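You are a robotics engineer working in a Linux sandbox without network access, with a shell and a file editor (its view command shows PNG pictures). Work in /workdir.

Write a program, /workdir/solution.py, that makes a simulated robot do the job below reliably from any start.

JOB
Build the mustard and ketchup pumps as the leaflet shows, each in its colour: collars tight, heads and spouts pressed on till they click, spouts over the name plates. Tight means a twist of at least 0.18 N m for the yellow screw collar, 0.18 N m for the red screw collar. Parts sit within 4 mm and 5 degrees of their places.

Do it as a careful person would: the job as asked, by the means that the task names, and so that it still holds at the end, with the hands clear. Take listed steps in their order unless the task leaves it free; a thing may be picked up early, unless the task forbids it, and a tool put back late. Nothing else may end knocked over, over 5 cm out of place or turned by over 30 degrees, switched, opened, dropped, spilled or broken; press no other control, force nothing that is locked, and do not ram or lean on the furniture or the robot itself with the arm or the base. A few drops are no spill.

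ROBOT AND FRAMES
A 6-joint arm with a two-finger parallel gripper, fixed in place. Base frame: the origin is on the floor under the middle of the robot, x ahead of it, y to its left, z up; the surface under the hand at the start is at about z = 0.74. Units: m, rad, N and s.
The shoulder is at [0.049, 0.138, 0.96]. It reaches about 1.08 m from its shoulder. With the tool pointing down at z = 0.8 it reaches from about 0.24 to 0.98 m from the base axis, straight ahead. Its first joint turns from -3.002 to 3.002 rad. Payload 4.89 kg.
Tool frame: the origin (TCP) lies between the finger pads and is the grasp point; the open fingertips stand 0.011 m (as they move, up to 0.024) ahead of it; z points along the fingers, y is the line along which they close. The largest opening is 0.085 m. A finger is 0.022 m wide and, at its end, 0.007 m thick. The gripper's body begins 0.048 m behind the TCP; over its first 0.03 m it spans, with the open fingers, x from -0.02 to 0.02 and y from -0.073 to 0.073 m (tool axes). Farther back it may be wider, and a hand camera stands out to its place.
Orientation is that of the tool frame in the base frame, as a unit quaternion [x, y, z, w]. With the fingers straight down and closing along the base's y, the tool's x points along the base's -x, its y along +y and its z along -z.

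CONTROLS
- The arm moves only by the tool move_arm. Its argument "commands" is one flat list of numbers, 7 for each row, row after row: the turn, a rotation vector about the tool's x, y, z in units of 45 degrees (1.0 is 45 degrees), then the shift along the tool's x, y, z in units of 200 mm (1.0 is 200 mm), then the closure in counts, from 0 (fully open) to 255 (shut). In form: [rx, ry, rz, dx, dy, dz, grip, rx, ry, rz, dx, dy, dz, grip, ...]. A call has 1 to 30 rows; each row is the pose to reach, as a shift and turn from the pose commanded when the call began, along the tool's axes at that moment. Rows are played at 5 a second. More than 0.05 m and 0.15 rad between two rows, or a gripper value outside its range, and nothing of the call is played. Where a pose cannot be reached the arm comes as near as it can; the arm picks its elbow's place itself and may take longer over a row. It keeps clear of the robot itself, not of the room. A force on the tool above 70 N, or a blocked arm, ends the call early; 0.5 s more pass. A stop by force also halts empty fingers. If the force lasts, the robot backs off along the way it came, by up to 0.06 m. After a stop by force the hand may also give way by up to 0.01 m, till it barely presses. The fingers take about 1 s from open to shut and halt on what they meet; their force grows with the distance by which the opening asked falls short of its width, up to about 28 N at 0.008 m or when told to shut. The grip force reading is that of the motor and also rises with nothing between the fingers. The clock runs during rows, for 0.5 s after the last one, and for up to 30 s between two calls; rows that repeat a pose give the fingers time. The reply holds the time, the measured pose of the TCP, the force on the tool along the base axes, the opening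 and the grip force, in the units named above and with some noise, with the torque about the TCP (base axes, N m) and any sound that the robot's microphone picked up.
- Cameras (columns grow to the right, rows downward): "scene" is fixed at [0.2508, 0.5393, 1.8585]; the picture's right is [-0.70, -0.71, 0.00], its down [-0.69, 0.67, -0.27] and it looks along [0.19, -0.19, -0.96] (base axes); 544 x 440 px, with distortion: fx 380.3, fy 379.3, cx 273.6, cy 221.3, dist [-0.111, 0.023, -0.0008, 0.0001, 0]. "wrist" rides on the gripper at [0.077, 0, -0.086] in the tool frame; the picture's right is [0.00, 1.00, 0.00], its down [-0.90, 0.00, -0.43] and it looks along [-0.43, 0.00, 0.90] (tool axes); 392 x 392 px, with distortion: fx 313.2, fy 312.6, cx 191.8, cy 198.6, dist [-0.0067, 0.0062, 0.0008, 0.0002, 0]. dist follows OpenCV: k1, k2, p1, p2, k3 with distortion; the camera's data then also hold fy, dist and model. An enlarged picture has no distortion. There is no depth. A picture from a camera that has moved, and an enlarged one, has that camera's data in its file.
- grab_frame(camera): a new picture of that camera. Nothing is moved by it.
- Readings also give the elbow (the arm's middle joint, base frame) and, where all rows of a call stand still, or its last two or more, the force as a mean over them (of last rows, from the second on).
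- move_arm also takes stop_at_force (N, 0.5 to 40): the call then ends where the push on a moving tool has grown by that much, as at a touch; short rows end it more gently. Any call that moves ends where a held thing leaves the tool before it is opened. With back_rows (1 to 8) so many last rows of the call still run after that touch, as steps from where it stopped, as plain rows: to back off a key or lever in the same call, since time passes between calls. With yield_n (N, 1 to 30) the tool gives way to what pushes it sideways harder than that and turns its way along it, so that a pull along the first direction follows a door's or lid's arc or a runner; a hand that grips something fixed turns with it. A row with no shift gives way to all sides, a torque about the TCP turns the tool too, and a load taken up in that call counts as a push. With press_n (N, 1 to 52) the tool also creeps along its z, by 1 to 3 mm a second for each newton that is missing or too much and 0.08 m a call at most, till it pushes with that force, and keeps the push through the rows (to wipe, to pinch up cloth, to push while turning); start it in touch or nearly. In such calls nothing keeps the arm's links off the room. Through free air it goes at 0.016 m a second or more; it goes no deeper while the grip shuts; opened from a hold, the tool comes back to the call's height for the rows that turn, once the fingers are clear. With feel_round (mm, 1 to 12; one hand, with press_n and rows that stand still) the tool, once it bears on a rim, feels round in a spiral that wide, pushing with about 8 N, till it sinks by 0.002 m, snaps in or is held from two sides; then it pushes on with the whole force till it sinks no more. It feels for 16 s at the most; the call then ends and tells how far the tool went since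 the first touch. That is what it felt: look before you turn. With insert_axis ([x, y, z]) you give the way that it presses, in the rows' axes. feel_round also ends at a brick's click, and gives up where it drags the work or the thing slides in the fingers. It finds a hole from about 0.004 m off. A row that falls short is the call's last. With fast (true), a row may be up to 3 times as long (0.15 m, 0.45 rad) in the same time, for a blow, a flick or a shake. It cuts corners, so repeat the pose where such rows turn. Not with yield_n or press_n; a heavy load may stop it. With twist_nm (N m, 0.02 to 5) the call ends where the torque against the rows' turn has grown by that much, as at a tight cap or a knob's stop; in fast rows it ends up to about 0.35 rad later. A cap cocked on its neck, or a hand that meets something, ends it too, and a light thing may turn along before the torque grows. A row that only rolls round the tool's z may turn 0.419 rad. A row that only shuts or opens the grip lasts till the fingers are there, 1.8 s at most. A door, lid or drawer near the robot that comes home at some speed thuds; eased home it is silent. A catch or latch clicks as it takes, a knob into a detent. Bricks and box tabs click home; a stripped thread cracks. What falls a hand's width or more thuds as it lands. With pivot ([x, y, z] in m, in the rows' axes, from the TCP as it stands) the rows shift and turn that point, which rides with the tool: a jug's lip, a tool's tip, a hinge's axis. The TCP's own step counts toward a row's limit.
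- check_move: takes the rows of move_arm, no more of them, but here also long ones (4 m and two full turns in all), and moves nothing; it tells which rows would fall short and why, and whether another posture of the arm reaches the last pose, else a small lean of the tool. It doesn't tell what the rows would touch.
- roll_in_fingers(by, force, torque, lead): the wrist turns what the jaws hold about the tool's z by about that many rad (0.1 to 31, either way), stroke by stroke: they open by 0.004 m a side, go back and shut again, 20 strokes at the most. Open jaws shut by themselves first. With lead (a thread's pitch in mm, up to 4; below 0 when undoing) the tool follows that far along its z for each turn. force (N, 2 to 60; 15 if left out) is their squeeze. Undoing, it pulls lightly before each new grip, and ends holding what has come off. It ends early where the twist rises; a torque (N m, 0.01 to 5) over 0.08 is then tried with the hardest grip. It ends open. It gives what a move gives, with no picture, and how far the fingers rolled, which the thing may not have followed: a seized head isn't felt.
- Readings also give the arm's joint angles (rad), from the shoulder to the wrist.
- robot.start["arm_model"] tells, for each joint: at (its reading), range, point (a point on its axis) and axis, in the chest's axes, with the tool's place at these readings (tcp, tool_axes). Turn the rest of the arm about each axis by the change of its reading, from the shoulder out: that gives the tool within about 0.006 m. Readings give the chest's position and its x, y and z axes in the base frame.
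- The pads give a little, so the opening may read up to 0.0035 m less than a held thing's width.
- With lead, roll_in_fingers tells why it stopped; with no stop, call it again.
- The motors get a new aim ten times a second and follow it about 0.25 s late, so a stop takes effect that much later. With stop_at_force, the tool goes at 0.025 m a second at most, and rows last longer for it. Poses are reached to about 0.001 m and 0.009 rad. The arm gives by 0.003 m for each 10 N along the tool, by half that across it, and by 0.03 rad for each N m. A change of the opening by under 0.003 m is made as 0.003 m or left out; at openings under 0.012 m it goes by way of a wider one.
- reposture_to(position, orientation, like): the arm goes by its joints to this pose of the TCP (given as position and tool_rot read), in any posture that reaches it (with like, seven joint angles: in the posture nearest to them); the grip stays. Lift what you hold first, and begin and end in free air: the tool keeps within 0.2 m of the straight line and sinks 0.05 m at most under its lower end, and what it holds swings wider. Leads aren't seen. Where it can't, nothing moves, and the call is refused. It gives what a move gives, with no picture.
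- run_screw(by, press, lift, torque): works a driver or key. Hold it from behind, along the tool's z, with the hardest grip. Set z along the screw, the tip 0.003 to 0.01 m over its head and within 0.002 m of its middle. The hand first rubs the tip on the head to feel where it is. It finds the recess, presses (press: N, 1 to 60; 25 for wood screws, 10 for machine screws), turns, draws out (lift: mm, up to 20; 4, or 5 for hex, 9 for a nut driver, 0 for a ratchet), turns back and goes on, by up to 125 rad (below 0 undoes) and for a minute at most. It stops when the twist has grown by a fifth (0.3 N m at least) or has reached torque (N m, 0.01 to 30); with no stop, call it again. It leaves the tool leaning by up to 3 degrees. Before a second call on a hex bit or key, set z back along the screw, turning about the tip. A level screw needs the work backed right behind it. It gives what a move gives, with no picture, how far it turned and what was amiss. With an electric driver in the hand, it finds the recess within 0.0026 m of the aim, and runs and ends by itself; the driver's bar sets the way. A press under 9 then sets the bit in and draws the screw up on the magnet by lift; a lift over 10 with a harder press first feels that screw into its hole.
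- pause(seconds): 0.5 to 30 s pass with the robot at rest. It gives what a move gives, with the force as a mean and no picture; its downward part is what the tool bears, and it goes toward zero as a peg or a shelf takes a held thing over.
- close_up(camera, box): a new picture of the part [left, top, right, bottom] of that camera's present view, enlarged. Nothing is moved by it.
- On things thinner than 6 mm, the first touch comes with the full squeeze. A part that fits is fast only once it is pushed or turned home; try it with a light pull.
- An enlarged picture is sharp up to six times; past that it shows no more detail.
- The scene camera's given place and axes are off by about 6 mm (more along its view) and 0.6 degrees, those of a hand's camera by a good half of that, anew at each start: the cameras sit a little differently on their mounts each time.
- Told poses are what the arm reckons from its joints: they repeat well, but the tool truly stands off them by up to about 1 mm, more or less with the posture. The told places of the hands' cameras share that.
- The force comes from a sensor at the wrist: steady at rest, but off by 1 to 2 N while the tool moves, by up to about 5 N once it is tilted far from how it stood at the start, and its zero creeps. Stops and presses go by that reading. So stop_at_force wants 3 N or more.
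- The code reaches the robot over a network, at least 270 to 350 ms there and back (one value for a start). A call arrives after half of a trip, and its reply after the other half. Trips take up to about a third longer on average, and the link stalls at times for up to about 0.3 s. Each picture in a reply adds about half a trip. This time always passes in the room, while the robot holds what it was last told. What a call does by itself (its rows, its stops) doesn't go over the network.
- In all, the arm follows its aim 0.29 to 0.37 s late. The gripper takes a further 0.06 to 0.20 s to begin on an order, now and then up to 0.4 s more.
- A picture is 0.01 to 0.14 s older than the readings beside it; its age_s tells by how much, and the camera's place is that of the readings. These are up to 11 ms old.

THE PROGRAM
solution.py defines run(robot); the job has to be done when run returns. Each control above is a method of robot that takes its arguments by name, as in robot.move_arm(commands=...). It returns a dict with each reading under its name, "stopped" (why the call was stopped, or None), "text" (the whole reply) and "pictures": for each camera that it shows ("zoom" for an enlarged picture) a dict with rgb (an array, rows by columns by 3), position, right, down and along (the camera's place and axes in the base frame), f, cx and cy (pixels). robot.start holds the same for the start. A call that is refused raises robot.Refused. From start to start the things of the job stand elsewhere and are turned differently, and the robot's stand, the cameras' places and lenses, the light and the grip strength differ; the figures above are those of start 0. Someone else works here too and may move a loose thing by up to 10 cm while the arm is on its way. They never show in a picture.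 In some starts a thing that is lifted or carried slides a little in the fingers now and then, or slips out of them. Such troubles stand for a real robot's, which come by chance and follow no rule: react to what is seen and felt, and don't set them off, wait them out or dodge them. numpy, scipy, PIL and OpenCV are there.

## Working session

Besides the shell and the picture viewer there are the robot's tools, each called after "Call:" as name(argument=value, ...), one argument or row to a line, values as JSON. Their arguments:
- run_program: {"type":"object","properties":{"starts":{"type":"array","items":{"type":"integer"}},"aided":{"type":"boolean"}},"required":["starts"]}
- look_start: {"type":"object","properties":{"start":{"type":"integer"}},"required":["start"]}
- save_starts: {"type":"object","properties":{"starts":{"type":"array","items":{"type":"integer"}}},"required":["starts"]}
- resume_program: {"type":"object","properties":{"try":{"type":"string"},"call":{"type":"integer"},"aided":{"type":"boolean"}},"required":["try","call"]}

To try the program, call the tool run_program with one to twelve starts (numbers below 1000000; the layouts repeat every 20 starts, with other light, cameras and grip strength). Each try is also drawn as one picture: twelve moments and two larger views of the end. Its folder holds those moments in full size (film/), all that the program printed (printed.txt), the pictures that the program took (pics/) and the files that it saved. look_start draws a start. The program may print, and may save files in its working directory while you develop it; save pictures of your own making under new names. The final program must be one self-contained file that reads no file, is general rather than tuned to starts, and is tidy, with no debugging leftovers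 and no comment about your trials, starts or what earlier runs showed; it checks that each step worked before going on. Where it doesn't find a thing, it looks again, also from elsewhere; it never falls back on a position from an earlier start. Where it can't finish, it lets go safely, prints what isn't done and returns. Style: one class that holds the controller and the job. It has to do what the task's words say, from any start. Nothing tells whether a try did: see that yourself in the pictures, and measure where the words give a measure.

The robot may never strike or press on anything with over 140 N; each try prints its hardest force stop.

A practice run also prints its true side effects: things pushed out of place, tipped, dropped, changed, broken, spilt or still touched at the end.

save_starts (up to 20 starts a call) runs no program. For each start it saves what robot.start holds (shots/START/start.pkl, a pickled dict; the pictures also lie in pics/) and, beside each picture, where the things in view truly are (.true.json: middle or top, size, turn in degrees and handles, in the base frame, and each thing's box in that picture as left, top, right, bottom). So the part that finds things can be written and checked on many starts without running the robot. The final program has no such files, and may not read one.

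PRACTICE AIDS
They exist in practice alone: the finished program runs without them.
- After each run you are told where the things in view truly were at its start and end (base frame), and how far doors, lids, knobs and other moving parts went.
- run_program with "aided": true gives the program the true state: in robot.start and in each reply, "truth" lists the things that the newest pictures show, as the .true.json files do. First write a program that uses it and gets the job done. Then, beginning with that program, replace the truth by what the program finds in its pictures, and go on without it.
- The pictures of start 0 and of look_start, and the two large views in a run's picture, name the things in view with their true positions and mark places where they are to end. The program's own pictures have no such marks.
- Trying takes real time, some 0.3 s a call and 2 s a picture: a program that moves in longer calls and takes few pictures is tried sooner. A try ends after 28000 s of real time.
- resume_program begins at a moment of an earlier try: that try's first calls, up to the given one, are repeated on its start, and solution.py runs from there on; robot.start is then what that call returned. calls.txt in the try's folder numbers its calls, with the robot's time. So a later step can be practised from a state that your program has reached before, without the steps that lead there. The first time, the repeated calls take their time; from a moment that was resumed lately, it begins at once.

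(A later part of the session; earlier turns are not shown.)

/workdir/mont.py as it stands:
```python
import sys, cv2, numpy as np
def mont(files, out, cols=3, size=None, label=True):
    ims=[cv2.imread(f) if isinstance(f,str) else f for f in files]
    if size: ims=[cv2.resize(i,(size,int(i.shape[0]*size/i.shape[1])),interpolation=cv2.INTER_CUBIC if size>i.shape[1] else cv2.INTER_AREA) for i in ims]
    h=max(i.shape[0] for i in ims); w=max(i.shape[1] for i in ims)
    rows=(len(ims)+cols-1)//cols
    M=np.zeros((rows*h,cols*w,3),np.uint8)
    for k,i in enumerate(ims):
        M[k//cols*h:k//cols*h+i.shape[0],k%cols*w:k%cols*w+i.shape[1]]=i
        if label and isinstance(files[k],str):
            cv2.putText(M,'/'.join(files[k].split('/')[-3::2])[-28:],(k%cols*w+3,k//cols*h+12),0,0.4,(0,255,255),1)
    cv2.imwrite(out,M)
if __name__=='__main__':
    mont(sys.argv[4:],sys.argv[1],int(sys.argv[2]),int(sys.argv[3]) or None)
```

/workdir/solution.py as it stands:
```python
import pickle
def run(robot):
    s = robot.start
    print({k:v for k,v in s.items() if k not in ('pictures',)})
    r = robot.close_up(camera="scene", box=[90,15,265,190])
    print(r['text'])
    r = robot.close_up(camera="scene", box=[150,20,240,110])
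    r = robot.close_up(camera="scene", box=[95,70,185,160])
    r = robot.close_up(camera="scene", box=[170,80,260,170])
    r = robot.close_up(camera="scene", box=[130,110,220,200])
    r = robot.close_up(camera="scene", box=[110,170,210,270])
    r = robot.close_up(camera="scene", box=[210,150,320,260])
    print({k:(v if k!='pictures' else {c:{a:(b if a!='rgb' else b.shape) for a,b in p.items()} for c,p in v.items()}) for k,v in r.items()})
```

View /workdir/v/a.png

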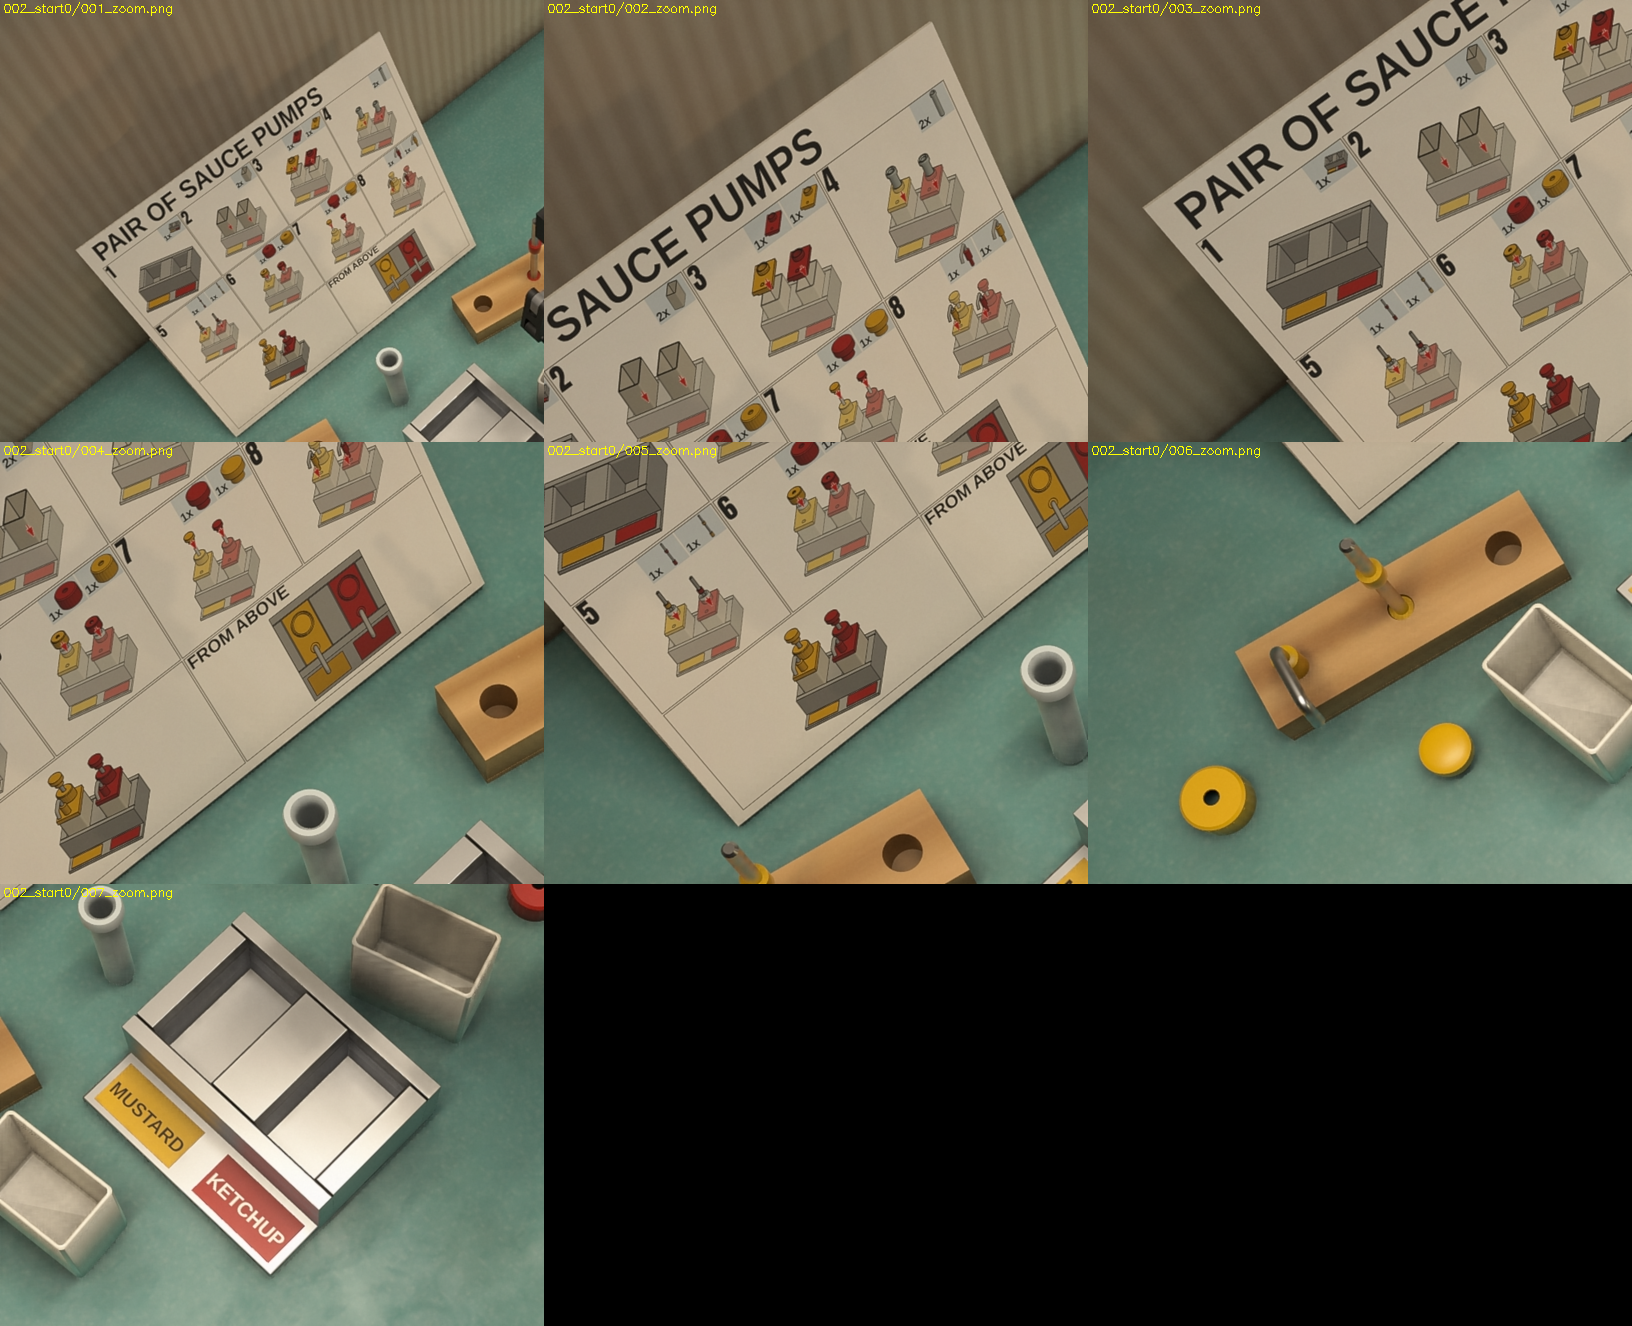

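View /workdir/v/b.png

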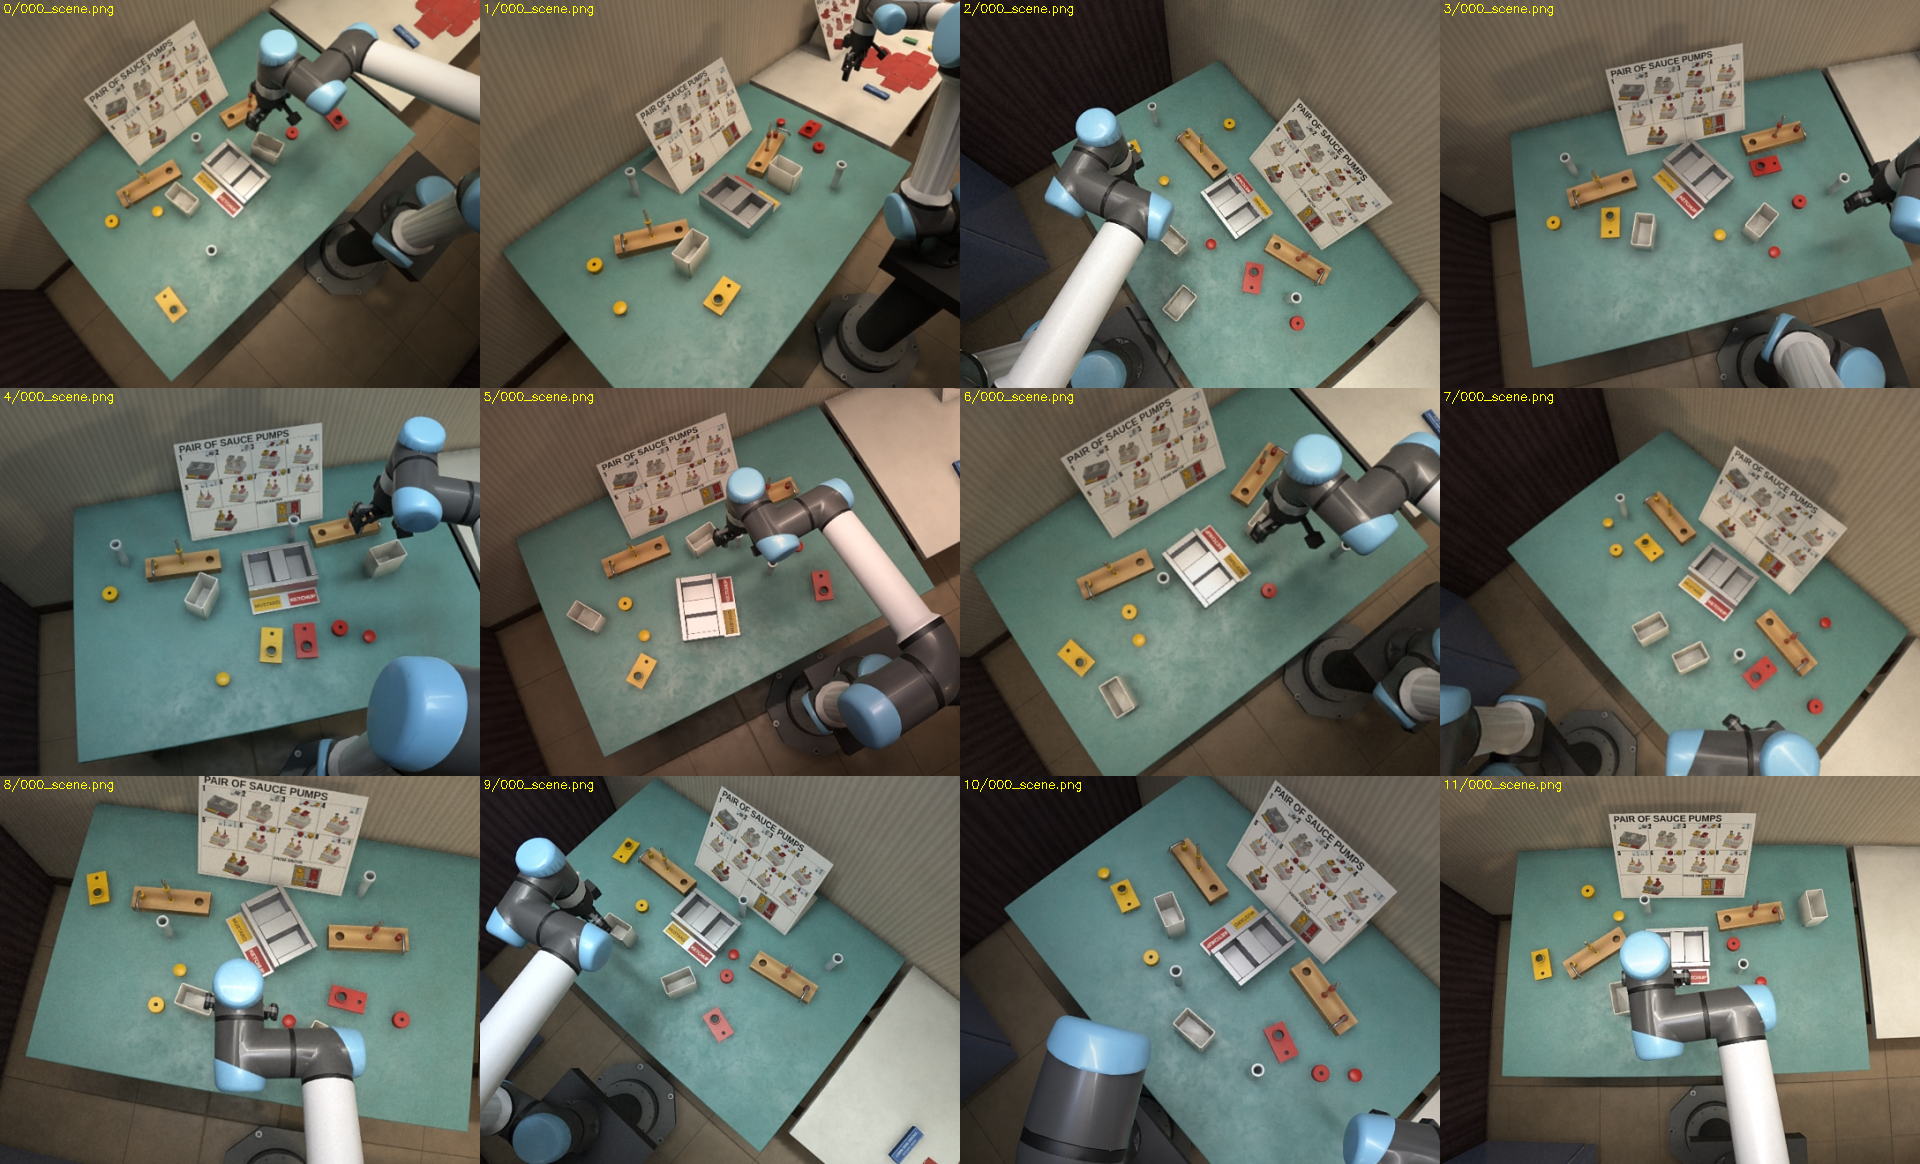

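View /workdir/v/c.png

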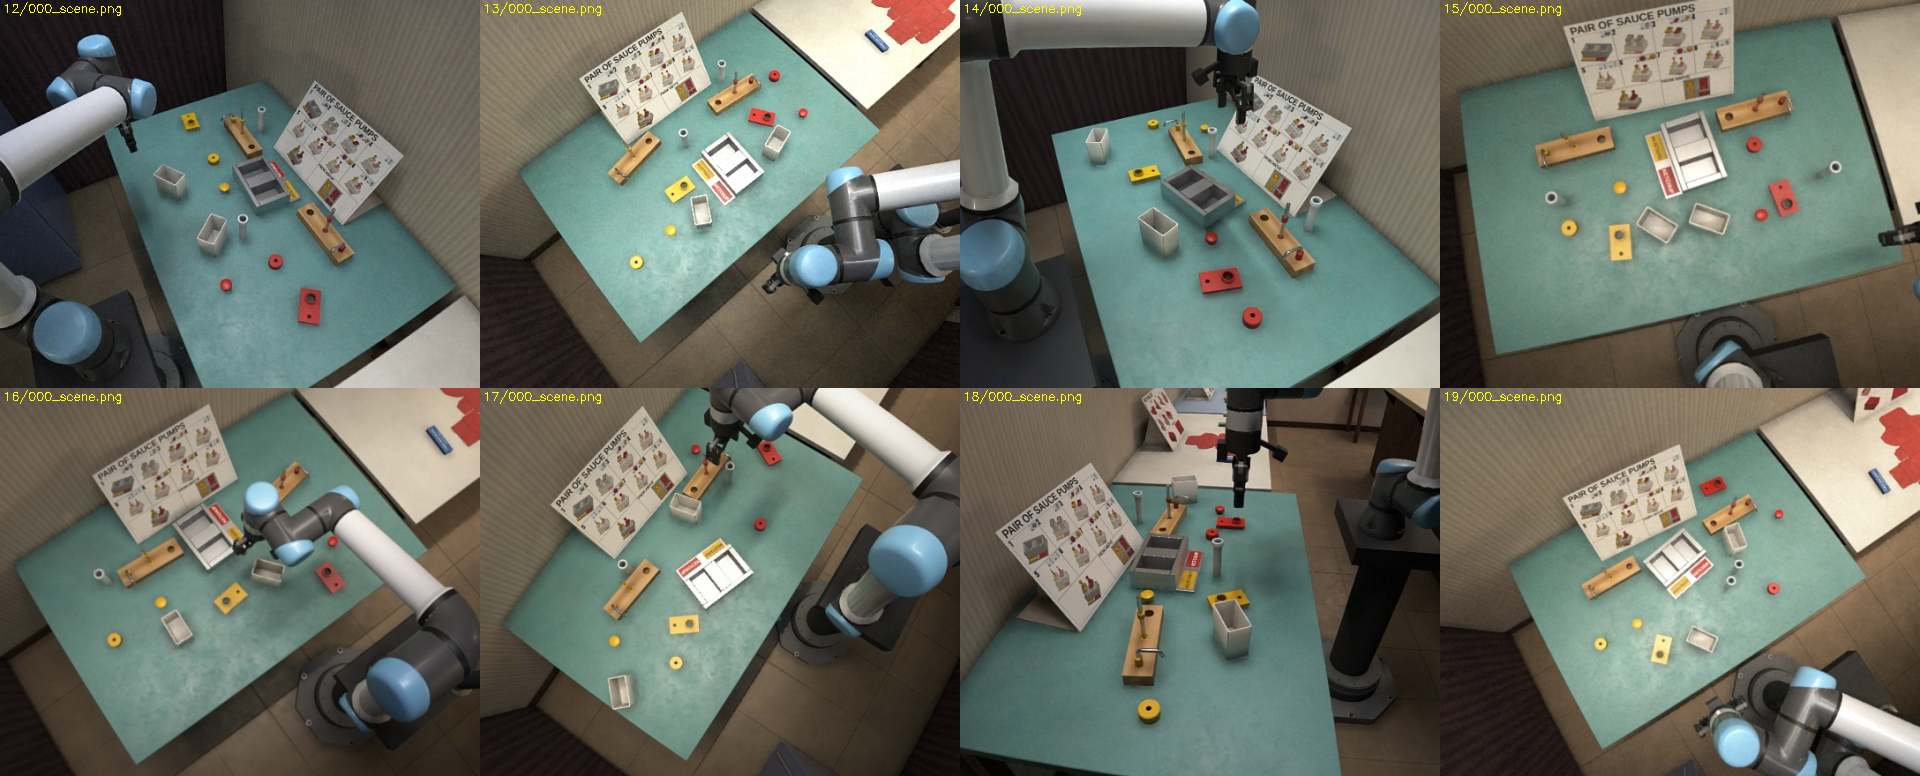

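```bash
cd /workdir; cat > tr.py <<'EOF'
import json,pickle,numpy as np
from collections import defaultdict
sz=defaultdict(set)
for s in range(20):
    d=pickle.load(open(f'shots/{s}/start.pkl','rb'))
    th={}
    for c in ('scene','wrist'):
        for t in json.load(open(f'shots/{s}/pics/000_{c}.true.json'))['things']:
            th[(t['name'],tuple(t['centre']))]=t
            sz[t['name']].add((tuple(t['size']),tuple(round(z-0.0,3) for z in t['foot_top_z'])))
    p=d['pictures']['scene']
    print(s,'tcp',d['position'],d['tool_rot'],'chest',d['chest position'],d['chest axes'][0],'q',d['joint angles'],'cam',p['position'],p['f'],p['rgb'].shape, 'wf',d['pictures']['wrist']['f'],d['pictures']['wrist']['rgb'].shape)
    print('    ',len(th),'; '.join(f"{t['name'].replace('pump ','').replace('yellow','Y').replace('red','R').replace('screw ','')} {t['centre'][0]:.2f},{t['centre'][1]:.2f},{t['yaw']:.0f}" for t in th.values()))
for k,v in sz.items(): print(k,v)
print(d.keys(), d['pictures']['scene'].keys())
EOF
python3 tr.py
```

```text
0 tcp [0.5325, 0.1734, 1.0183] [0.0, 1.0, 0.0, 0.0] chest [0.0001, 0.0001, 0.96] [1.0, 0.0, 0.0] q [0.082, 0.031, 0.0, 1.862, 1.894, 1.571, 0.082] cam [0.2508 0.5393 1.8585] 380.3 (440, 544, 3) wf 313.2 (392, 392, 3)
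     16 stand 0.54,0.32,-178; sauce well 0.58,0.48,-82; Y plate 0.37,0.73,85; barrel 0.40,0.53,-110; Y plunger 0.72,0.53,-102; sauce well 0.52,0.16,-71; R plate 0.46,-0.13,81; barrel 0.70,0.32,-55; R plunger 0.69,0.08,-101; Y collar 0.71,0.70,-114; Y head 0.63,0.57,128; Y spout 0.71,0.61,-102; R collar 0.52,0.04,117; R spout 0.65,0.00,-101; drying block 0.69,0.08,-101; leaflet 0.90,0.30,-91
1 tcp [0.5624, -0.3145, 1.0047] [0.0, 1.0, 0.0, 0.0] chest [-0.0002, 0.0001, 0.96] [1.0, 0.0, 0.0] q [-0.787, 0.251, 0.0, 1.642, 1.895, 1.571, -0.787] cam [0.2025 0.7751 1.6228] 392.7 (440, 544, 3) wf 313.2 (392, 392, 3)
     16 stand 0.61,0.22,0; sauce well 0.58,0.47,-171; Y plate 0.45,0.50,7; barrel 0.90,0.41,104; Y plunger 0.72,0.50,-122; sauce well 0.56,0.06,92; R plate 0.64,-0.25,4; barrel 0.42,-0.04,-76; R plunger 0.68,-0.02,-76; Y collar 0.78,0.67,23; Y head 0.62,0.70,128; Y spout 0.74,0.58,-122; R collar 0.55,-0.18,8; R head 0.74,-0.20,16; R spout 0.68,-0.10,-76; drying block 0.68,-0.02,-76
2 tcp [0.3677, 0.3488, 1.0592] [0.001, 1.0, 0.0, 0.0] chest [0.0001, 0.0001, 0.96] [1.0, 0.0, 0.0] q [0.555, -0.089, 0.0, 1.869, 1.78, 1.571, 0.557] cam [ 0.3432 -0.0094  1.8292] 367.2 (440, 544, 3) wf 313.2 (392, 392, 3)
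     16 stand 0.66,0.21,91; sauce well 0.40,0.22,-168; Y plate 0.44,0.62,-100; barrel 0.60,0.66,77; Y plunger 0.67,0.45,-85; sauce well 0.31,0.04,105; R plate 0.55,-0.02,-46; barrel 0.60,-0.14,74; R plunger 0.70,-0.06,-67; Y collar 0.83,0.49,126; Y head 0.49,0.43,-94; Y spout 0.63,0.52,-85; R collar 0.58,-0.22,-178; R head 0.50,0.15,26; R spout 0.71,-0.14,-67; drying block 0.67,0.45,-85
3 tcp [0.4116, -0.1346, 1.0655] [0.0, 1.0, 0.0, 0.0] chest [-0.0, -0.0001, 0.96] [1.0, 0.0, 0.0] q [-0.73, -0.326, 0.0, 2.039, 1.712, 1.571, -0.73] cam [0.2516 0.3418 1.8121] 400.8 (440, 544, 3) wf 313.2 (392, 392, 3)
     15 stand 0.70,0.20,-151; sauce well 0.55,0.39,-110; Y plate 0.62,0.48,-101; barrel 0.82,0.57,-155; Y plunger 0.74,0.49,-85; sauce well 0.49,0.04,34; R plate 0.69,-0.05,0; barrel 0.55,-0.24,145; R plunger 0.78,-0.11,-87; Y collar 0.66,0.66,150; Y head 0.50,0.17,162; Y spout 0.70,0.57,-85; R collar 0.54,-0.12,-2; R head 0.40,0.02,9; R spout 0.76,-0.19,-87
4 tcp [0.6049, -0.0705, 1.0377] [0.0, 1.0, 0.0, 0.0] chest [0.0, 0.0002, 0.96] [1.0, 0.0, 0.0] q [-0.375, 0.129, 0.0, 1.705, 1.834, 1.571, -0.375] cam [0.1492 0.3335 1.8143] 457.9 (440, 544, 3) wf 313.2 (392, 392, 3)
     16 stand 0.65,0.13,-90; sauce well 0.62,0.36,-125; Y plate 0.46,0.20,75; barrel 0.80,0.57,-110; Y plunger 0.75,0.40,-93; sauce well 0.64,-0.18,9; R plate 0.45,0.10,82; barrel 0.78,0.07,144; R plunger 0.78,-0.11,-86; Y collar 0.70,0.62,122; Y head 0.39,0.34,-95; Y spout 0.73,0.48,-93; R collar 0.47,0.00,-38; R head 0.43,-0.07,-80; R spout 0.76,-0.19,-86; drying block 0.78,-0.11,-86
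5 tcp [0.5354, 0.1648, 1.0984] [0.0, 1.0, 0.0, 0.0] chest [-0.0002, 0.0001, 0.9599] [1.0, 0.0, 0.0] q [0.065, -0.01, 0.0, 1.695, 1.684, 1.571, 0.063] cam [0.1704 0.3948 2.2255] 528.7 (440, 544, 3) wf 313.2 (392, 392, 3)
     15 stand 0.47,0.30,-19; sauce well 0.61,0.65,124; Y plate 0.39,0.57,36; barrel 0.62,0.12,105; Y plunger 0.73,0.44,-94; sauce well 0.68,0.22,10; R plate 0.38,-0.07,70; barrel 0.49,0.07,11; R plunger 0.73,-0.05,-93; Y collar 0.61,0.53,-27; Y head 0.48,0.52,-29; Y spout 0.71,0.52,-94; R head 0.53,-0.06,-58; R spout 0.70,-0.12,-93; drying block 0.73,-0.05,-93
6 tcp [0.5303, 0.1814, 1.0863] [0.0, 1.0, 0.0, 0.0] chest [-0.0, -0.0, 0.9601] [1.0, 0.0, 0.0] q [0.099, -0.005, 0.0, 1.721, 1.717, 1.571, 0.099] cam [0.3999 0.4895 1.8743] 441.3 (440, 544, 3) wf 313.2 (392, 392, 3)
     15 stand 0.61,0.30,2; sauce well 0.45,0.71,-95; Y plate 0.61,0.76,103; barrel 0.63,0.43,-110; Y plunger 0.75,0.53,-101; sauce well 0.61,0.09,15; R plate 0.61,-0.04,28; barrel 0.41,-0.03,-178; R plunger 0.75,-0.01,-71; Y collar 0.63,0.56,-55; Y head 0.55,0.59,-9; Y spout 0.74,0.62,-101; R collar 0.44,0.20,43; R spout 0.76,-0.09,-71; drying block 0.75,-0.01,-71
7 tcp [0.528, -0.2924, 1.0956] [0.001, 1.0, 0.002, -0.001] chest [0.0001, 0.0001, 0.9601] [1.0, 0.0, 0.0] q [-0.805, 0.11, 0.0, 1.574, 1.681, 1.569, -0.803] cam [ 0.4734 -0.1508  1.8436] 396.7 (440, 544, 3) wf 313.2 (392, 392, 3)
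     15 stand 0.84,0.06,-84; sauce well 0.58,0.09,75; Y plate 0.77,0.32,-3; barrel 0.80,0.48,19; Y plunger 0.90,0.35,-97; sauce well 0.60,-0.06,-108; R plate 0.73,-0.24,84; barrel 0.70,-0.15,-29; R plunger 0.85,-0.23,-97; Y collar 0.68,0.39,29; Y head 0.73,0.49,-36; Y spout 0.89,0.44,-97; R collar 0.77,-0.42,158; R head 1.00,-0.28,-130; R spout 0.82,-0.30,-97
8 tcp [0.5289, 0.218, 1.0152] [0.0, 1.0, 0.0, 0.0] chest [-0.0002, 0.0001, 0.96] [1.0, 0.0, 0.0] q [0.173, 0.066, 0.0, 1.834, 1.901, 1.571, 0.173] cam [0.3934 0.1799 1.9253] 506.2 (440, 544, 3) wf 313.2 (392, 392, 3)
     15 stand 0.79,0.19,-143; sauce well 0.57,0.34,170; Y plate 0.86,0.70,111; barrel 0.75,0.46,-140; Y plunger 0.85,0.47,-86; sauce well 0.53,0.01,-17; R plate 0.65,-0.05,-6; barrel 0.96,-0.05,-167; R plunger 0.82,-0.08,-83; Y collar 0.55,0.46,-5; Y head 0.65,0.41,106; Y spout 0.82,0.55,-86; R collar 0.61,-0.20,72; R head 0.56,0.10,-175; R spout 0.81,-0.17,-83
9 tcp [0.5267, 0.27, 1.0487] [0.0, 1.0, 0.0, 0.001] chest [0.0001, 0.0, 0.96] [1.0, 0.0, 0.0] q [0.274, 0.096, 0.0, 1.712, 1.81, 1.571, 0.274] cam [ 0.4783 -0.2008  1.8294] 390.1 (440, 544, 3) wf 313.2 (392, 392, 3)
     15 stand 0.76,0.14,-90; sauce well 0.57,0.33,8; Y plate 0.82,0.56,-80; barrel 0.90,0.07,83; Y plunger 0.85,0.38,-90; sauce well 0.57,0.06,65; R plate 0.56,-0.11,-17; barrel 0.94,-0.27,65; R plunger 0.81,-0.17,-83; Y collar 0.69,0.35,175; Y spout 0.83,0.46,-90; R collar 0.69,-0.03,-139; R head 0.77,-0.00,6; R spout 0.80,-0.26,-83; drying block 0.85,0.38,-90
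10 tcp [0.496, -0.3679, 1.0569] [0.001, 1.0, 0.0, 0.0] chest [-0.0001, 0.0, 0.96] [1.0, 0.0, 0.0] q [-0.937, 0.168, 0.0, 1.609, 1.777, 1.571, -0.937] cam [ 0.2973 -0.0736  1.8685] 471.1 (440, 544, 3) wf 313.2 (392, 392, 3)
     15 stand 0.66,0.16,177; sauce well 0.55,0.36,-19; Y plate 0.50,0.51,-15; barrel 0.45,0.20,-90; Y plunger 0.72,0.43,-98; sauce well 0.39,0.07,-173; R plate 0.55,-0.10,-18; barrel 0.43,-0.11,-116; R plunger 0.72,-0.09,-98; Y collar 0.44,0.31,-36; Y head 0.50,0.61,-47; Y spout 0.71,0.51,-98; R collar 0.56,-0.23,80; R head 0.63,-0.30,91; R spout 0.68,-0.17,-98
11 tcp [0.5962, 0.1998, 1.0907] [0.0, 1.0, 0.0, -0.001] chest [-0.0001, 0.0002, 0.96] [1.0, 0.0, 0.0] q [0.12, 0.159, 0.0, 1.531, 1.689, 1.571, 0.12] cam [0.4707 0.1395 1.8915] 401.7 (440, 544, 3) wf 313.2 (392, 392, 3)
     16 stand 0.73,0.16,-89; sauce well 0.59,0.33,101; Y plate 0.72,0.61,-78; barrel 0.89,0.26,82; Y plunger 0.75,0.43,-57; sauce well 0.88,-0.29,96; R plate 0.55,0.14,179; barrel 0.68,-0.04,-43; R plunger 0.87,-0.09,-81; Y collar 0.97,0.46,-44; Y head 0.88,0.35,-36; Y spout 0.69,0.48,-57; R collar 0.77,-0.03,108; R head 0.64,-0.11,-117; R spout 0.85,-0.17,-81; drying block 0.75,0.43,-57
12 tcp [0.3283, 0.4567, 1.0236] [0.0, 1.0, 0.0, -0.001] chest [-0.0, -0.0001, 0.96] [1.0, 0.0, 0.0] q [0.784, 0.091, 0.0, 1.784, 1.874, 1.569, 0.784] cam [ 0.3038 -0.2803  1.6508] 360.4 (440, 544, 3) wf 313.2 (392, 392, 3)
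     15 stand 0.71,0.30,87; sauce well 0.41,0.44,-147; Y plate 0.60,0.75,172; barrel 0.84,0.57,-41; Y plunger 0.75,0.56,-91; sauce well 0.45,0.18,129; R plate 0.60,-0.13,-38; barrel 0.54,0.15,79; R plunger 0.78,0.04,-89; Y collar 0.60,0.50,-176; Y head 0.57,0.36,177; Y spout 0.73,0.64,-91; R collar 0.59,0.03,-111; R head 0.42,0.03,-122; R spout 0.76,-0.04,-89
13 tcp [0.1935, 0.4122, 1.0069] [0.0, 1.0, 0.0, 0.0] chest [0.0001, 0.0002, 0.96] [1.0, 0.0, 0.0] q [0.944, -0.134, 0.0, 2.049, 1.916, 1.571, 0.944] cam [0.287  0.5585 1.8334] 357.4 (440, 544, 3) wf 313.2 (392, 392, 3)
     15 stand 0.57,0.28,178; sauce well 0.50,0.45,-120; Y plate 0.62,0.45,176; barrel 0.74,0.33,-165; Y plunger 0.83,0.50,-80; sauce well 0.52,0.08,-162; R plate 0.64,0.03,125; barrel 0.88,0.04,3; R plunger 0.79,0.04,-95; Y collar 0.52,0.73,170; Y head 0.52,0.57,157; Y spout 0.79,0.58,-80; R collar 0.75,-0.14,-94; R head 0.55,-0.11,91; R spout 0.76,-0.04,-95
14 tcp [0.6236, 0.1429, 1.0782] [-0.001, 1.0, 0.0, -0.001] chest [-0.0, -0.0, 0.9601] [1.0, 0.0, 0.0] q [0.016, 0.185, 0.0, 1.532, 1.717, 1.571, 0.014] cam [ 0.2441 -0.4889  1.4706] 387.8 (440, 544, 3) wf 313.2 (392, 392, 3)
     16 stand 0.59,0.22,107; sauce well 0.35,0.59,153; Y plate 0.46,0.41,87; barrel 0.72,0.41,-115; Y plunger 0.65,0.51,-95; sauce well 0.41,0.10,-157; R plate 0.50,-0.08,-105; barrel 0.81,-0.03,90; R plunger 0.70,-0.04,-90; Y collar 0.60,0.71,85; Y head 0.77,0.58,-111; Y spout 0.64,0.59,-95; R collar 0.51,-0.20,112; R head 0.54,0.05,149; R spout 0.68,-0.12,-90; leaflet 0.87,0.25,-84
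15 tcp [0.4085, -0.3161, 1.1015] [0.0, 1.0, 0.0, 0.0] chest [-0.0001, -0.0, 0.9601] [1.0, 0.0, 0.0] q [-1.025, -0.091, 0.0, 1.763, 1.672, 1.571, -1.025] cam [0.4671 0.1231 1.8383] 438.1 (440, 544, 3) wf 313.2 (392, 392, 3)
     15 stand 0.73,0.05,-174; sauce well 0.54,0.03,148; Y plate 0.54,0.28,-98; barrel 0.68,0.42,-87; Y plunger 0.83,0.35,-88; sauce well 0.55,0.17,-44; R plate 0.56,-0.20,97; barrel 0.60,-0.33,-27; R plunger 0.82,-0.18,-86; Y collar 0.60,0.41,-43; Y head 0.69,0.25,6; Y spout 0.80,0.43,-88; R collar 0.73,-0.16,-76; R head 0.52,-0.12,46; R spout 0.81,-0.26,-86
16 tcp [0.5948, 0.1262, 1.015] [0.001, 1.0, 0.0, 0.0] chest [-0.0001, -0.0001, 0.9599] [1.0, 0.0, 0.0] q [-0.014, 0.143, 0.0, 1.747, 1.892, 1.571, -0.012] cam [0.2763 0.4157 2.1898] 510.5 (440, 544, 3) wf 313.2 (392, 392, 3)
     16 stand 0.77,0.17,2; sauce well 0.56,0.44,-93; Y plate 0.56,0.25,6; barrel 0.84,0.55,43; Y plunger 0.81,0.39,-93; sauce well 0.55,0.11,-52; R plate 0.42,-0.06,-91; barrel 0.55,0.00,-175; R plunger 0.77,-0.12,-79; Y collar 0.66,0.63,-51; Y head 0.68,0.44,129; Y spout 0.79,0.47,-93; R collar 0.66,-0.02,129; R head 0.52,-0.15,144; R spout 0.77,-0.21,-79; drying block 0.77,-0.12,-79
17 tcp [0.6319, -0.0184, 1.0931] [0.0, 1.0, 0.0, 0.0] chest [0.0002, 0.0001, 0.96] [1.0, 0.0, 0.0] q [-0.269, 0.159, 0.0, 1.527, 1.684, 1.571, -0.269] cam [0.344  0.4381 1.911 ] 387.3 (440, 544, 3) wf 313.2 (392, 392, 3)
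     16 stand 0.52,0.22,71; sauce well 0.54,0.71,-135; Y plate 0.50,0.42,128; barrel 0.76,0.38,108; Y plunger 0.72,0.42,-95; sauce well 0.72,0.09,-78; R plate 0.60,-0.29,-120; barrel 0.67,-0.10,57; R plunger 0.75,-0.07,-90; Y collar 0.45,0.54,-51; Y head 0.66,0.60,-147; Y spout 0.70,0.51,-95; R collar 0.48,-0.02,-117; R head 0.84,-0.14,154; R spout 0.72,-0.15,-90; drying block 0.75,-0.07,-90
18 tcp [0.521, 0.308, 1.0312] [0.0, 1.0, 0.0, 0.001] chest [-0.0002, -0.0001, 0.96] [1.0, 0.0, 0.0] q [0.346, 0.143, 0.0, 1.705, 1.85, 1.571, 0.346] cam [0.5148 1.106  1.4043] 421.3 (440, 544, 3) wf 313.2 (392, 392, 3)
     16 stand 0.71,0.23,-91; sauce well 0.52,0.50,26; Y plate 0.53,0.36,-66; barrel 0.57,0.24,137; Y plunger 0.71,0.54,-84; sauce well 0.74,-0.23,-73; R plate 0.55,-0.05,90; barrel 0.87,-0.04,50; R plunger 0.76,-0.02,-96; Y collar 0.66,0.71,-72; Y head 0.75,0.37,-70; Y spout 0.68,0.61,-84; R collar 0.61,0.03,-176; R head 0.60,-0.14,-172; R spout 0.73,-0.10,-96; drying block 0.71,0.54,-84
19 tcp [0.3134, 0.314, 1.0153] [0.0, 1.0, 0.0, 0.0] chest [-0.0001, 0.0, 0.96] [1.0, 0.0, 0.0] q [0.553, -0.222, 0.0, 2.096, 1.874, 1.571, 0.555] cam [0.5069 0.305  1.8563] 338.0 (440, 544, 3) wf 313.2 (392, 392, 3)
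     15 stand 0.78,0.15,-80; sauce well 0.50,0.23,124; Y plate 0.54,0.37,47; barrel 0.61,0.05,-119; Y plunger 0.87,0.40,-90; sauce well 0.74,-0.07,77; R plate 0.99,-0.14,173; barrel 0.65,-0.01,-180; R plunger 0.85,-0.12,-90; Y collar 0.67,0.55,-105; Y head 0.67,0.40,-111; Y spout 0.84,0.48,-90; R collar 0.51,-0.10,-110; R head 0.75,-0.30,96; R spout 0.82,-0.20,-90
pump stand {((0.2, 0.179, 0.062), (0.74, 0.802))}
sauce well {((0.056, 0.096, 0.095), (0.74, 0.835))}
yellow pump plate {((0.058, 0.098, 0.03), (0.74, 0.77))}
pump barrel {((0.033, 0.033, 0.119), (0.74, 0.859))}
yellow plunger {((0.017, 0.017, 0.152), (0.746, 0.898))}
red pump plate {((0.058, 0.098, 0.03), (0.74, 0.77))}
red plunger {((0.017, 0.017, 0.152), (0.746, 0.898))}
yellow screw collar {((0.044, 0.044, 0.024), (0.74, 0.764))}
yellow pump head {((0.035, 0.035, 0.026), (0.74, 0.766))}
yellow spout {((0.018, 0.066, 0.076), (0.749, 0.827))}
red screw collar {((0.044, 0.044, 0.024), (0.74, 0.764))}
red spout {((0.018, 0.066, 0.076), (0.749, 0.827))}
drying block {((0.22, 0.064, 0.034), (0.74, 0.774))}
pump leaflet {((0.42, 0.193, 0.265), (0.74, 1.005))}
red pump head {((0.035, 0.035, 0.026), (0.74, 0.766))}
dict_keys(['stopped', 'text', 't', 'position', 'tool_rot', 'contact_force', 'wrist_torque', 'grip_width', 'gripper_force', 'joint angles', 'elbow', 'chest position', 'chest axes', 'pictures', 'arm_model']) dict_keys(['position', 'right', 'down', 'along', 'f', 'cx', 'cy', 'fy', 'dist', 'model', 'age_s', 'rgb'])
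```

```bash
cd /workdir; cat > base.py <<'EOF'
import numpy as np, pickle, os, time, cv2
from scipy.spatial.transform import Rotation as Rot
np.set_printoptions(precision=4, suppress=True, linewidth=200)
def down(yaw):
    """tool down; yaw 0: camera on the robot's side"""
    return Rot.from_euler('z', yaw).as_matrix() @ np.diag([-1., 1, -1])
class Dev:
    def __init__(s, robot):
        s.r = robot; s.last = robot.start; s.grip = 0; s.sync(); s.truth = {}
        s.note(robot.start)
    def note(s, r):
        for t in r.get('truth', []):
            s.truth.setdefault(t['name'], [])
            L = s.truth[t['name']]
            L[:] = [u for u in L if np.linalg.norm(np.subtract(u['centre'], t['centre'])) > 0.03 and t['name'] in ('sauce well','pump barrel','drying block')] + [t]
    def sync(s):
        s.p = np.array(s.last['position']); s.R = Rot.from_quat(s.last['tool_rot']).as_matrix()
    def rows(s, p, R, grip, step=0.045, astep=0.14):
        d = s.R.T @ (p - s.p); w = Rot.from_matrix(s.R.T @ R).as_rotvec()
        n = int(max(1, np.ceil(np.linalg.norm(d)/step), np.ceil(np.linalg.norm(w)/astep)))
        return n, d, w
    def go(s, p=None, R=None, grip=None, step=0.045, hold=0, show=False, **kw):
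        p = s.p if p is None else np.array(p, float); R = s.R if R is None else R
        if grip is not None: s.grip = grip
        while True:
            n, d, w = s.rows(p, R, grip, step)
            m = min(n, 30 - hold)
            c = []
            for k in list(range(1, m+1)) + [m]*hold:
                c += list(w*k/n/(np.pi/4)) + list(d*k/n/0.2) + [s.grip]
            r = s.r.move_arm(commands=[float(x) for x in c], **kw); s.last = r; s.note(r)
            s.p = s.p + s.R @ d*m/n; s.R = s.R @ Rot.from_rotvec(w*m/n).as_matrix()
            if show: print('  >>', r['text'].replace('\n', ' | '))
            if r['stopped']:
                if not show: print('stopped', r['stopped'])
                s.sync(); return r
            if m == n: return r
    def aim(s, target, yaw, pitch, dist):
        """camera at dist from target, looking along heading yaw, pitch below horizontal"""
        a = np.array([np.cos(pitch)*np.cos(yaw), np.cos(pitch)*np.sin(yaw), -np.sin(pitch)])
        R = Rot.from_euler('z', yaw).as_matrix() @ Rot.from_euler('y', pitch - np.radians(64.54)).as_matrix() @ np.diag([-1., 1, -1])
        p = np.array(target) - a*dist - R @ np.array([0.077, 0, -0.086])
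        return p, R
    def zoom_at(s, P, half):
        c = s.p + s.R @ np.array([0.077, 0, -0.086])
        ax = s.R @ np.array([[0,1,0],[-0.903,0,-0.43],[-0.43,0,0.903]]).T
        q = ax.T @ (np.array(P) - c)
        u, v = 191.8 + 313*q[0]/q[2], 198.6 + 313*q[1]/q[2]; h = min(195, max(33, 313*half/q[2]))
        u = np.clip(u, h, 392-h); v = np.clip(v, h, 392-h)
        r = s.r.close_up(camera='wrist', box=[int(u-h), int(v-h), int(u+h), int(v+h)]); s.note(r)
        return r
EOF
cat > ex1.py <<'EOF'
def run(robot):
    d = Dev(robot)
    print(os.getcwd(), os.listdir('.'), os.path.exists('/workdir/base.py'))
    t0=time.time()
    r = d.go([0.5,0.3,1.1], show=True)
    print(list(r['pictures']), time.time()-t0)
    p,R = d.aim([0.885,0.297,0.873],0,np.radians(40),0.42)
    print(p)
    r = d.go(p,R, show=True)
    robot.grab_frame(camera='wrist')
    for box in ([30,90,130,190],[110,90,210,190],[190,90,290,190],[270,90,370,190],[30,160,130,260],[110,160,210,260],[190,160,290,260],[270,160,370,260],[70,220,190,330],[190,220,320,330]):
        r=robot.close_up(camera='wrist',box=box)
    print(r['text'], r['pictures']['zoom']['rgb'].shape, time.time()-t0)
EOF
cat base.py ex1.py > solution.py
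```

```text
(no output)
```

Call:
run_program(
  starts=[0],
  aided=true,
)

```text
start 0: the program ran to its end; ended at 10 s after 13 calls; force stops 0; side effects: none; picture: runs/003_start0/film.png
truly, at the start (base frame, m): pump stand middle [0.541, 0.315, 0.771], turned -178.0 degrees; sauce well middle [0.585, 0.481, 0.787], turned -82.0 degrees; yellow pump plate middle [0.372, 0.731, 0.755], turned 85.0 degrees; pump barrel middle [0.395, 0.526, 0.799], turned -110.0 degrees; yellow plunger middle [0.72, 0.525, 0.822], turned -102.0 degrees; sauce well middle [0.524, 0.16, 0.787], turned -71.0 degrees; red pump plate middle [0.457, -0.126, 0.755], turned 81.0 degrees; pump barrel middle [0.697, 0.317, 0.799], turned -55.0 degrees; red plunger middle [0.693, 0.076, 0.822], turned -101.0 degrees; yellow screw collar middle [0.709, 0.701, 0.752], turned -114.0 degrees; yellow pump head middle [0.627, 0.567, 0.753], turned 128.0 degrees; yellow spout middle [0.712, 0.609, 0.788], turned -102.0 degrees; red screw collar middle [0.517, 0.037, 0.752], turned 117.0 degrees; red spout middle [0.653, 0.003, 0.788], turned -101.0 degrees; drying block middle [0.693, 0.076, 0.757], turned -101.0 degrees; pump leaflet middle [0.895, 0.297, 0.873], turned -91.0 degrees
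truly, at the end (base frame, m): pump stand middle [0.541, 0.315, 0.771], turned -178.0 degrees; sauce well middle [0.585, 0.481, 0.787], turned -82.0 degrees; yellow pump plate middle [0.372, 0.731, 0.755], turned 85.0 degrees; pump barrel middle [0.395, 0.526, 0.799], turned -110.0 degrees; yellow plunger middle [0.72, 0.525, 0.822], turned -102.0 degrees; sauce well middle [0.524, 0.16, 0.787], turned -71.0 degrees; red pump plate middle [0.457, -0.126, 0.755], turned 81.0 degrees; pump barrel middle [0.697, 0.317, 0.799], turned -55.0 degrees; red plunger middle [0.693, 0.076, 0.822], turned -101.0 degrees; yellow screw collar middle [0.709, 0.701, 0.752], turned -114.0 degrees; yellow pump head middle [0.627, 0.567, 0.753], turned 128.0 degrees; yellow spout middle [0.712, 0.609, 0.788], turned -102.0 degrees; red screw collar middle [0.517, 0.037, 0.752], turned 117.0 degrees; pump leaflet middle [0.895, 0.297, 0.873], turned -91.0 degrees; drying block middle [0.693, 0.076, 0.757], turned -101.0 degrees; drying block middle [0.72, 0.525, 0.757], turned -102.0 degrees
/workdir/runs/003_start0 ['.link', 'solution.py', 'printed.txt', 'pics'] True
  >> t: 1.7 | position: [0.5001, 0.3005, 1.1003] | tool_rot: [0.0, 1.0, -0.002, 0.0] | contact_force: [-0.6, -0.1, -0.2] | wrist_torque: [0.02, -0.08, -0.01] | grip_width: 0.0853 | gripper_force: 0.0 | joint angles: [0.346, 0.061, 0.0, 1.616, 1.677, 1.574, 0.346] | elbow: [0.082, 0.016, 1.384] | joints allow a turn about the tool's z of: [2.618, -3.316] | chest position: [-0.0, 0.0001, 0.96] | chest axes: [[1.0, 0.0001, 0.0001], [-0.0001, 1.0, 0.0], [-0.0001, 0.0, 1.0]]
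[] 1.1848175525665283
[0.669  0.297  1.0967]
  >> t: 3.7 | position: [0.6692, 0.2972, 1.0968] | tool_rot: [0.0, 0.977, -0.002, 0.211] | contact_force: [-0.1, 0.4, -0.2] | wrist_torque: [-0.07, -0.02, -0.02] | grip_width: 0.0853 | gripper_force: 0.1 | joint angles: [0.3, 0.243, 0.0, 1.571, 2.224, 1.695, 0.272] | elbow: [0.1559, 0.0371, 1.3719] | joints allow a turn about the tool's z of: [2.793, -3.316] | chest position: [0.0002, 0.0001, 0.96] | chest axes: [[1.0, 0.0, 0.0], [0.0, 1.0, 0.0], [0.0, 0.0, 1.0]]
3.01 times; it has an f, cx and cy of its own (392, 392, 3) 9.701330184936523
```

```bash
cd /workdir; ls runs/003_start0/pics; python3 mont.py v/a.png 4 480 runs/003_start0/pics/00[1-9]_*.png runs/003_start0/pics/01*_*.png
```

```text
000_scene.json
000_scene.png
000_wrist.json
000_wrist.png
003_wrist.json
003_wrist.png
004_zoom.json
004_zoom.png
005_zoom.json
005_zoom.png
007_zoom.json
007_zoom.png
008_zoom.json
008_zoom.png
009_zoom.json
009_zoom.png
010_zoom.json
010_zoom.png
011_zoom.json
011_zoom.png
012_zoom.json
012_zoom.png
013_zoom.json
013_zoom.png
014_zoom.json
014_zoom.png
```

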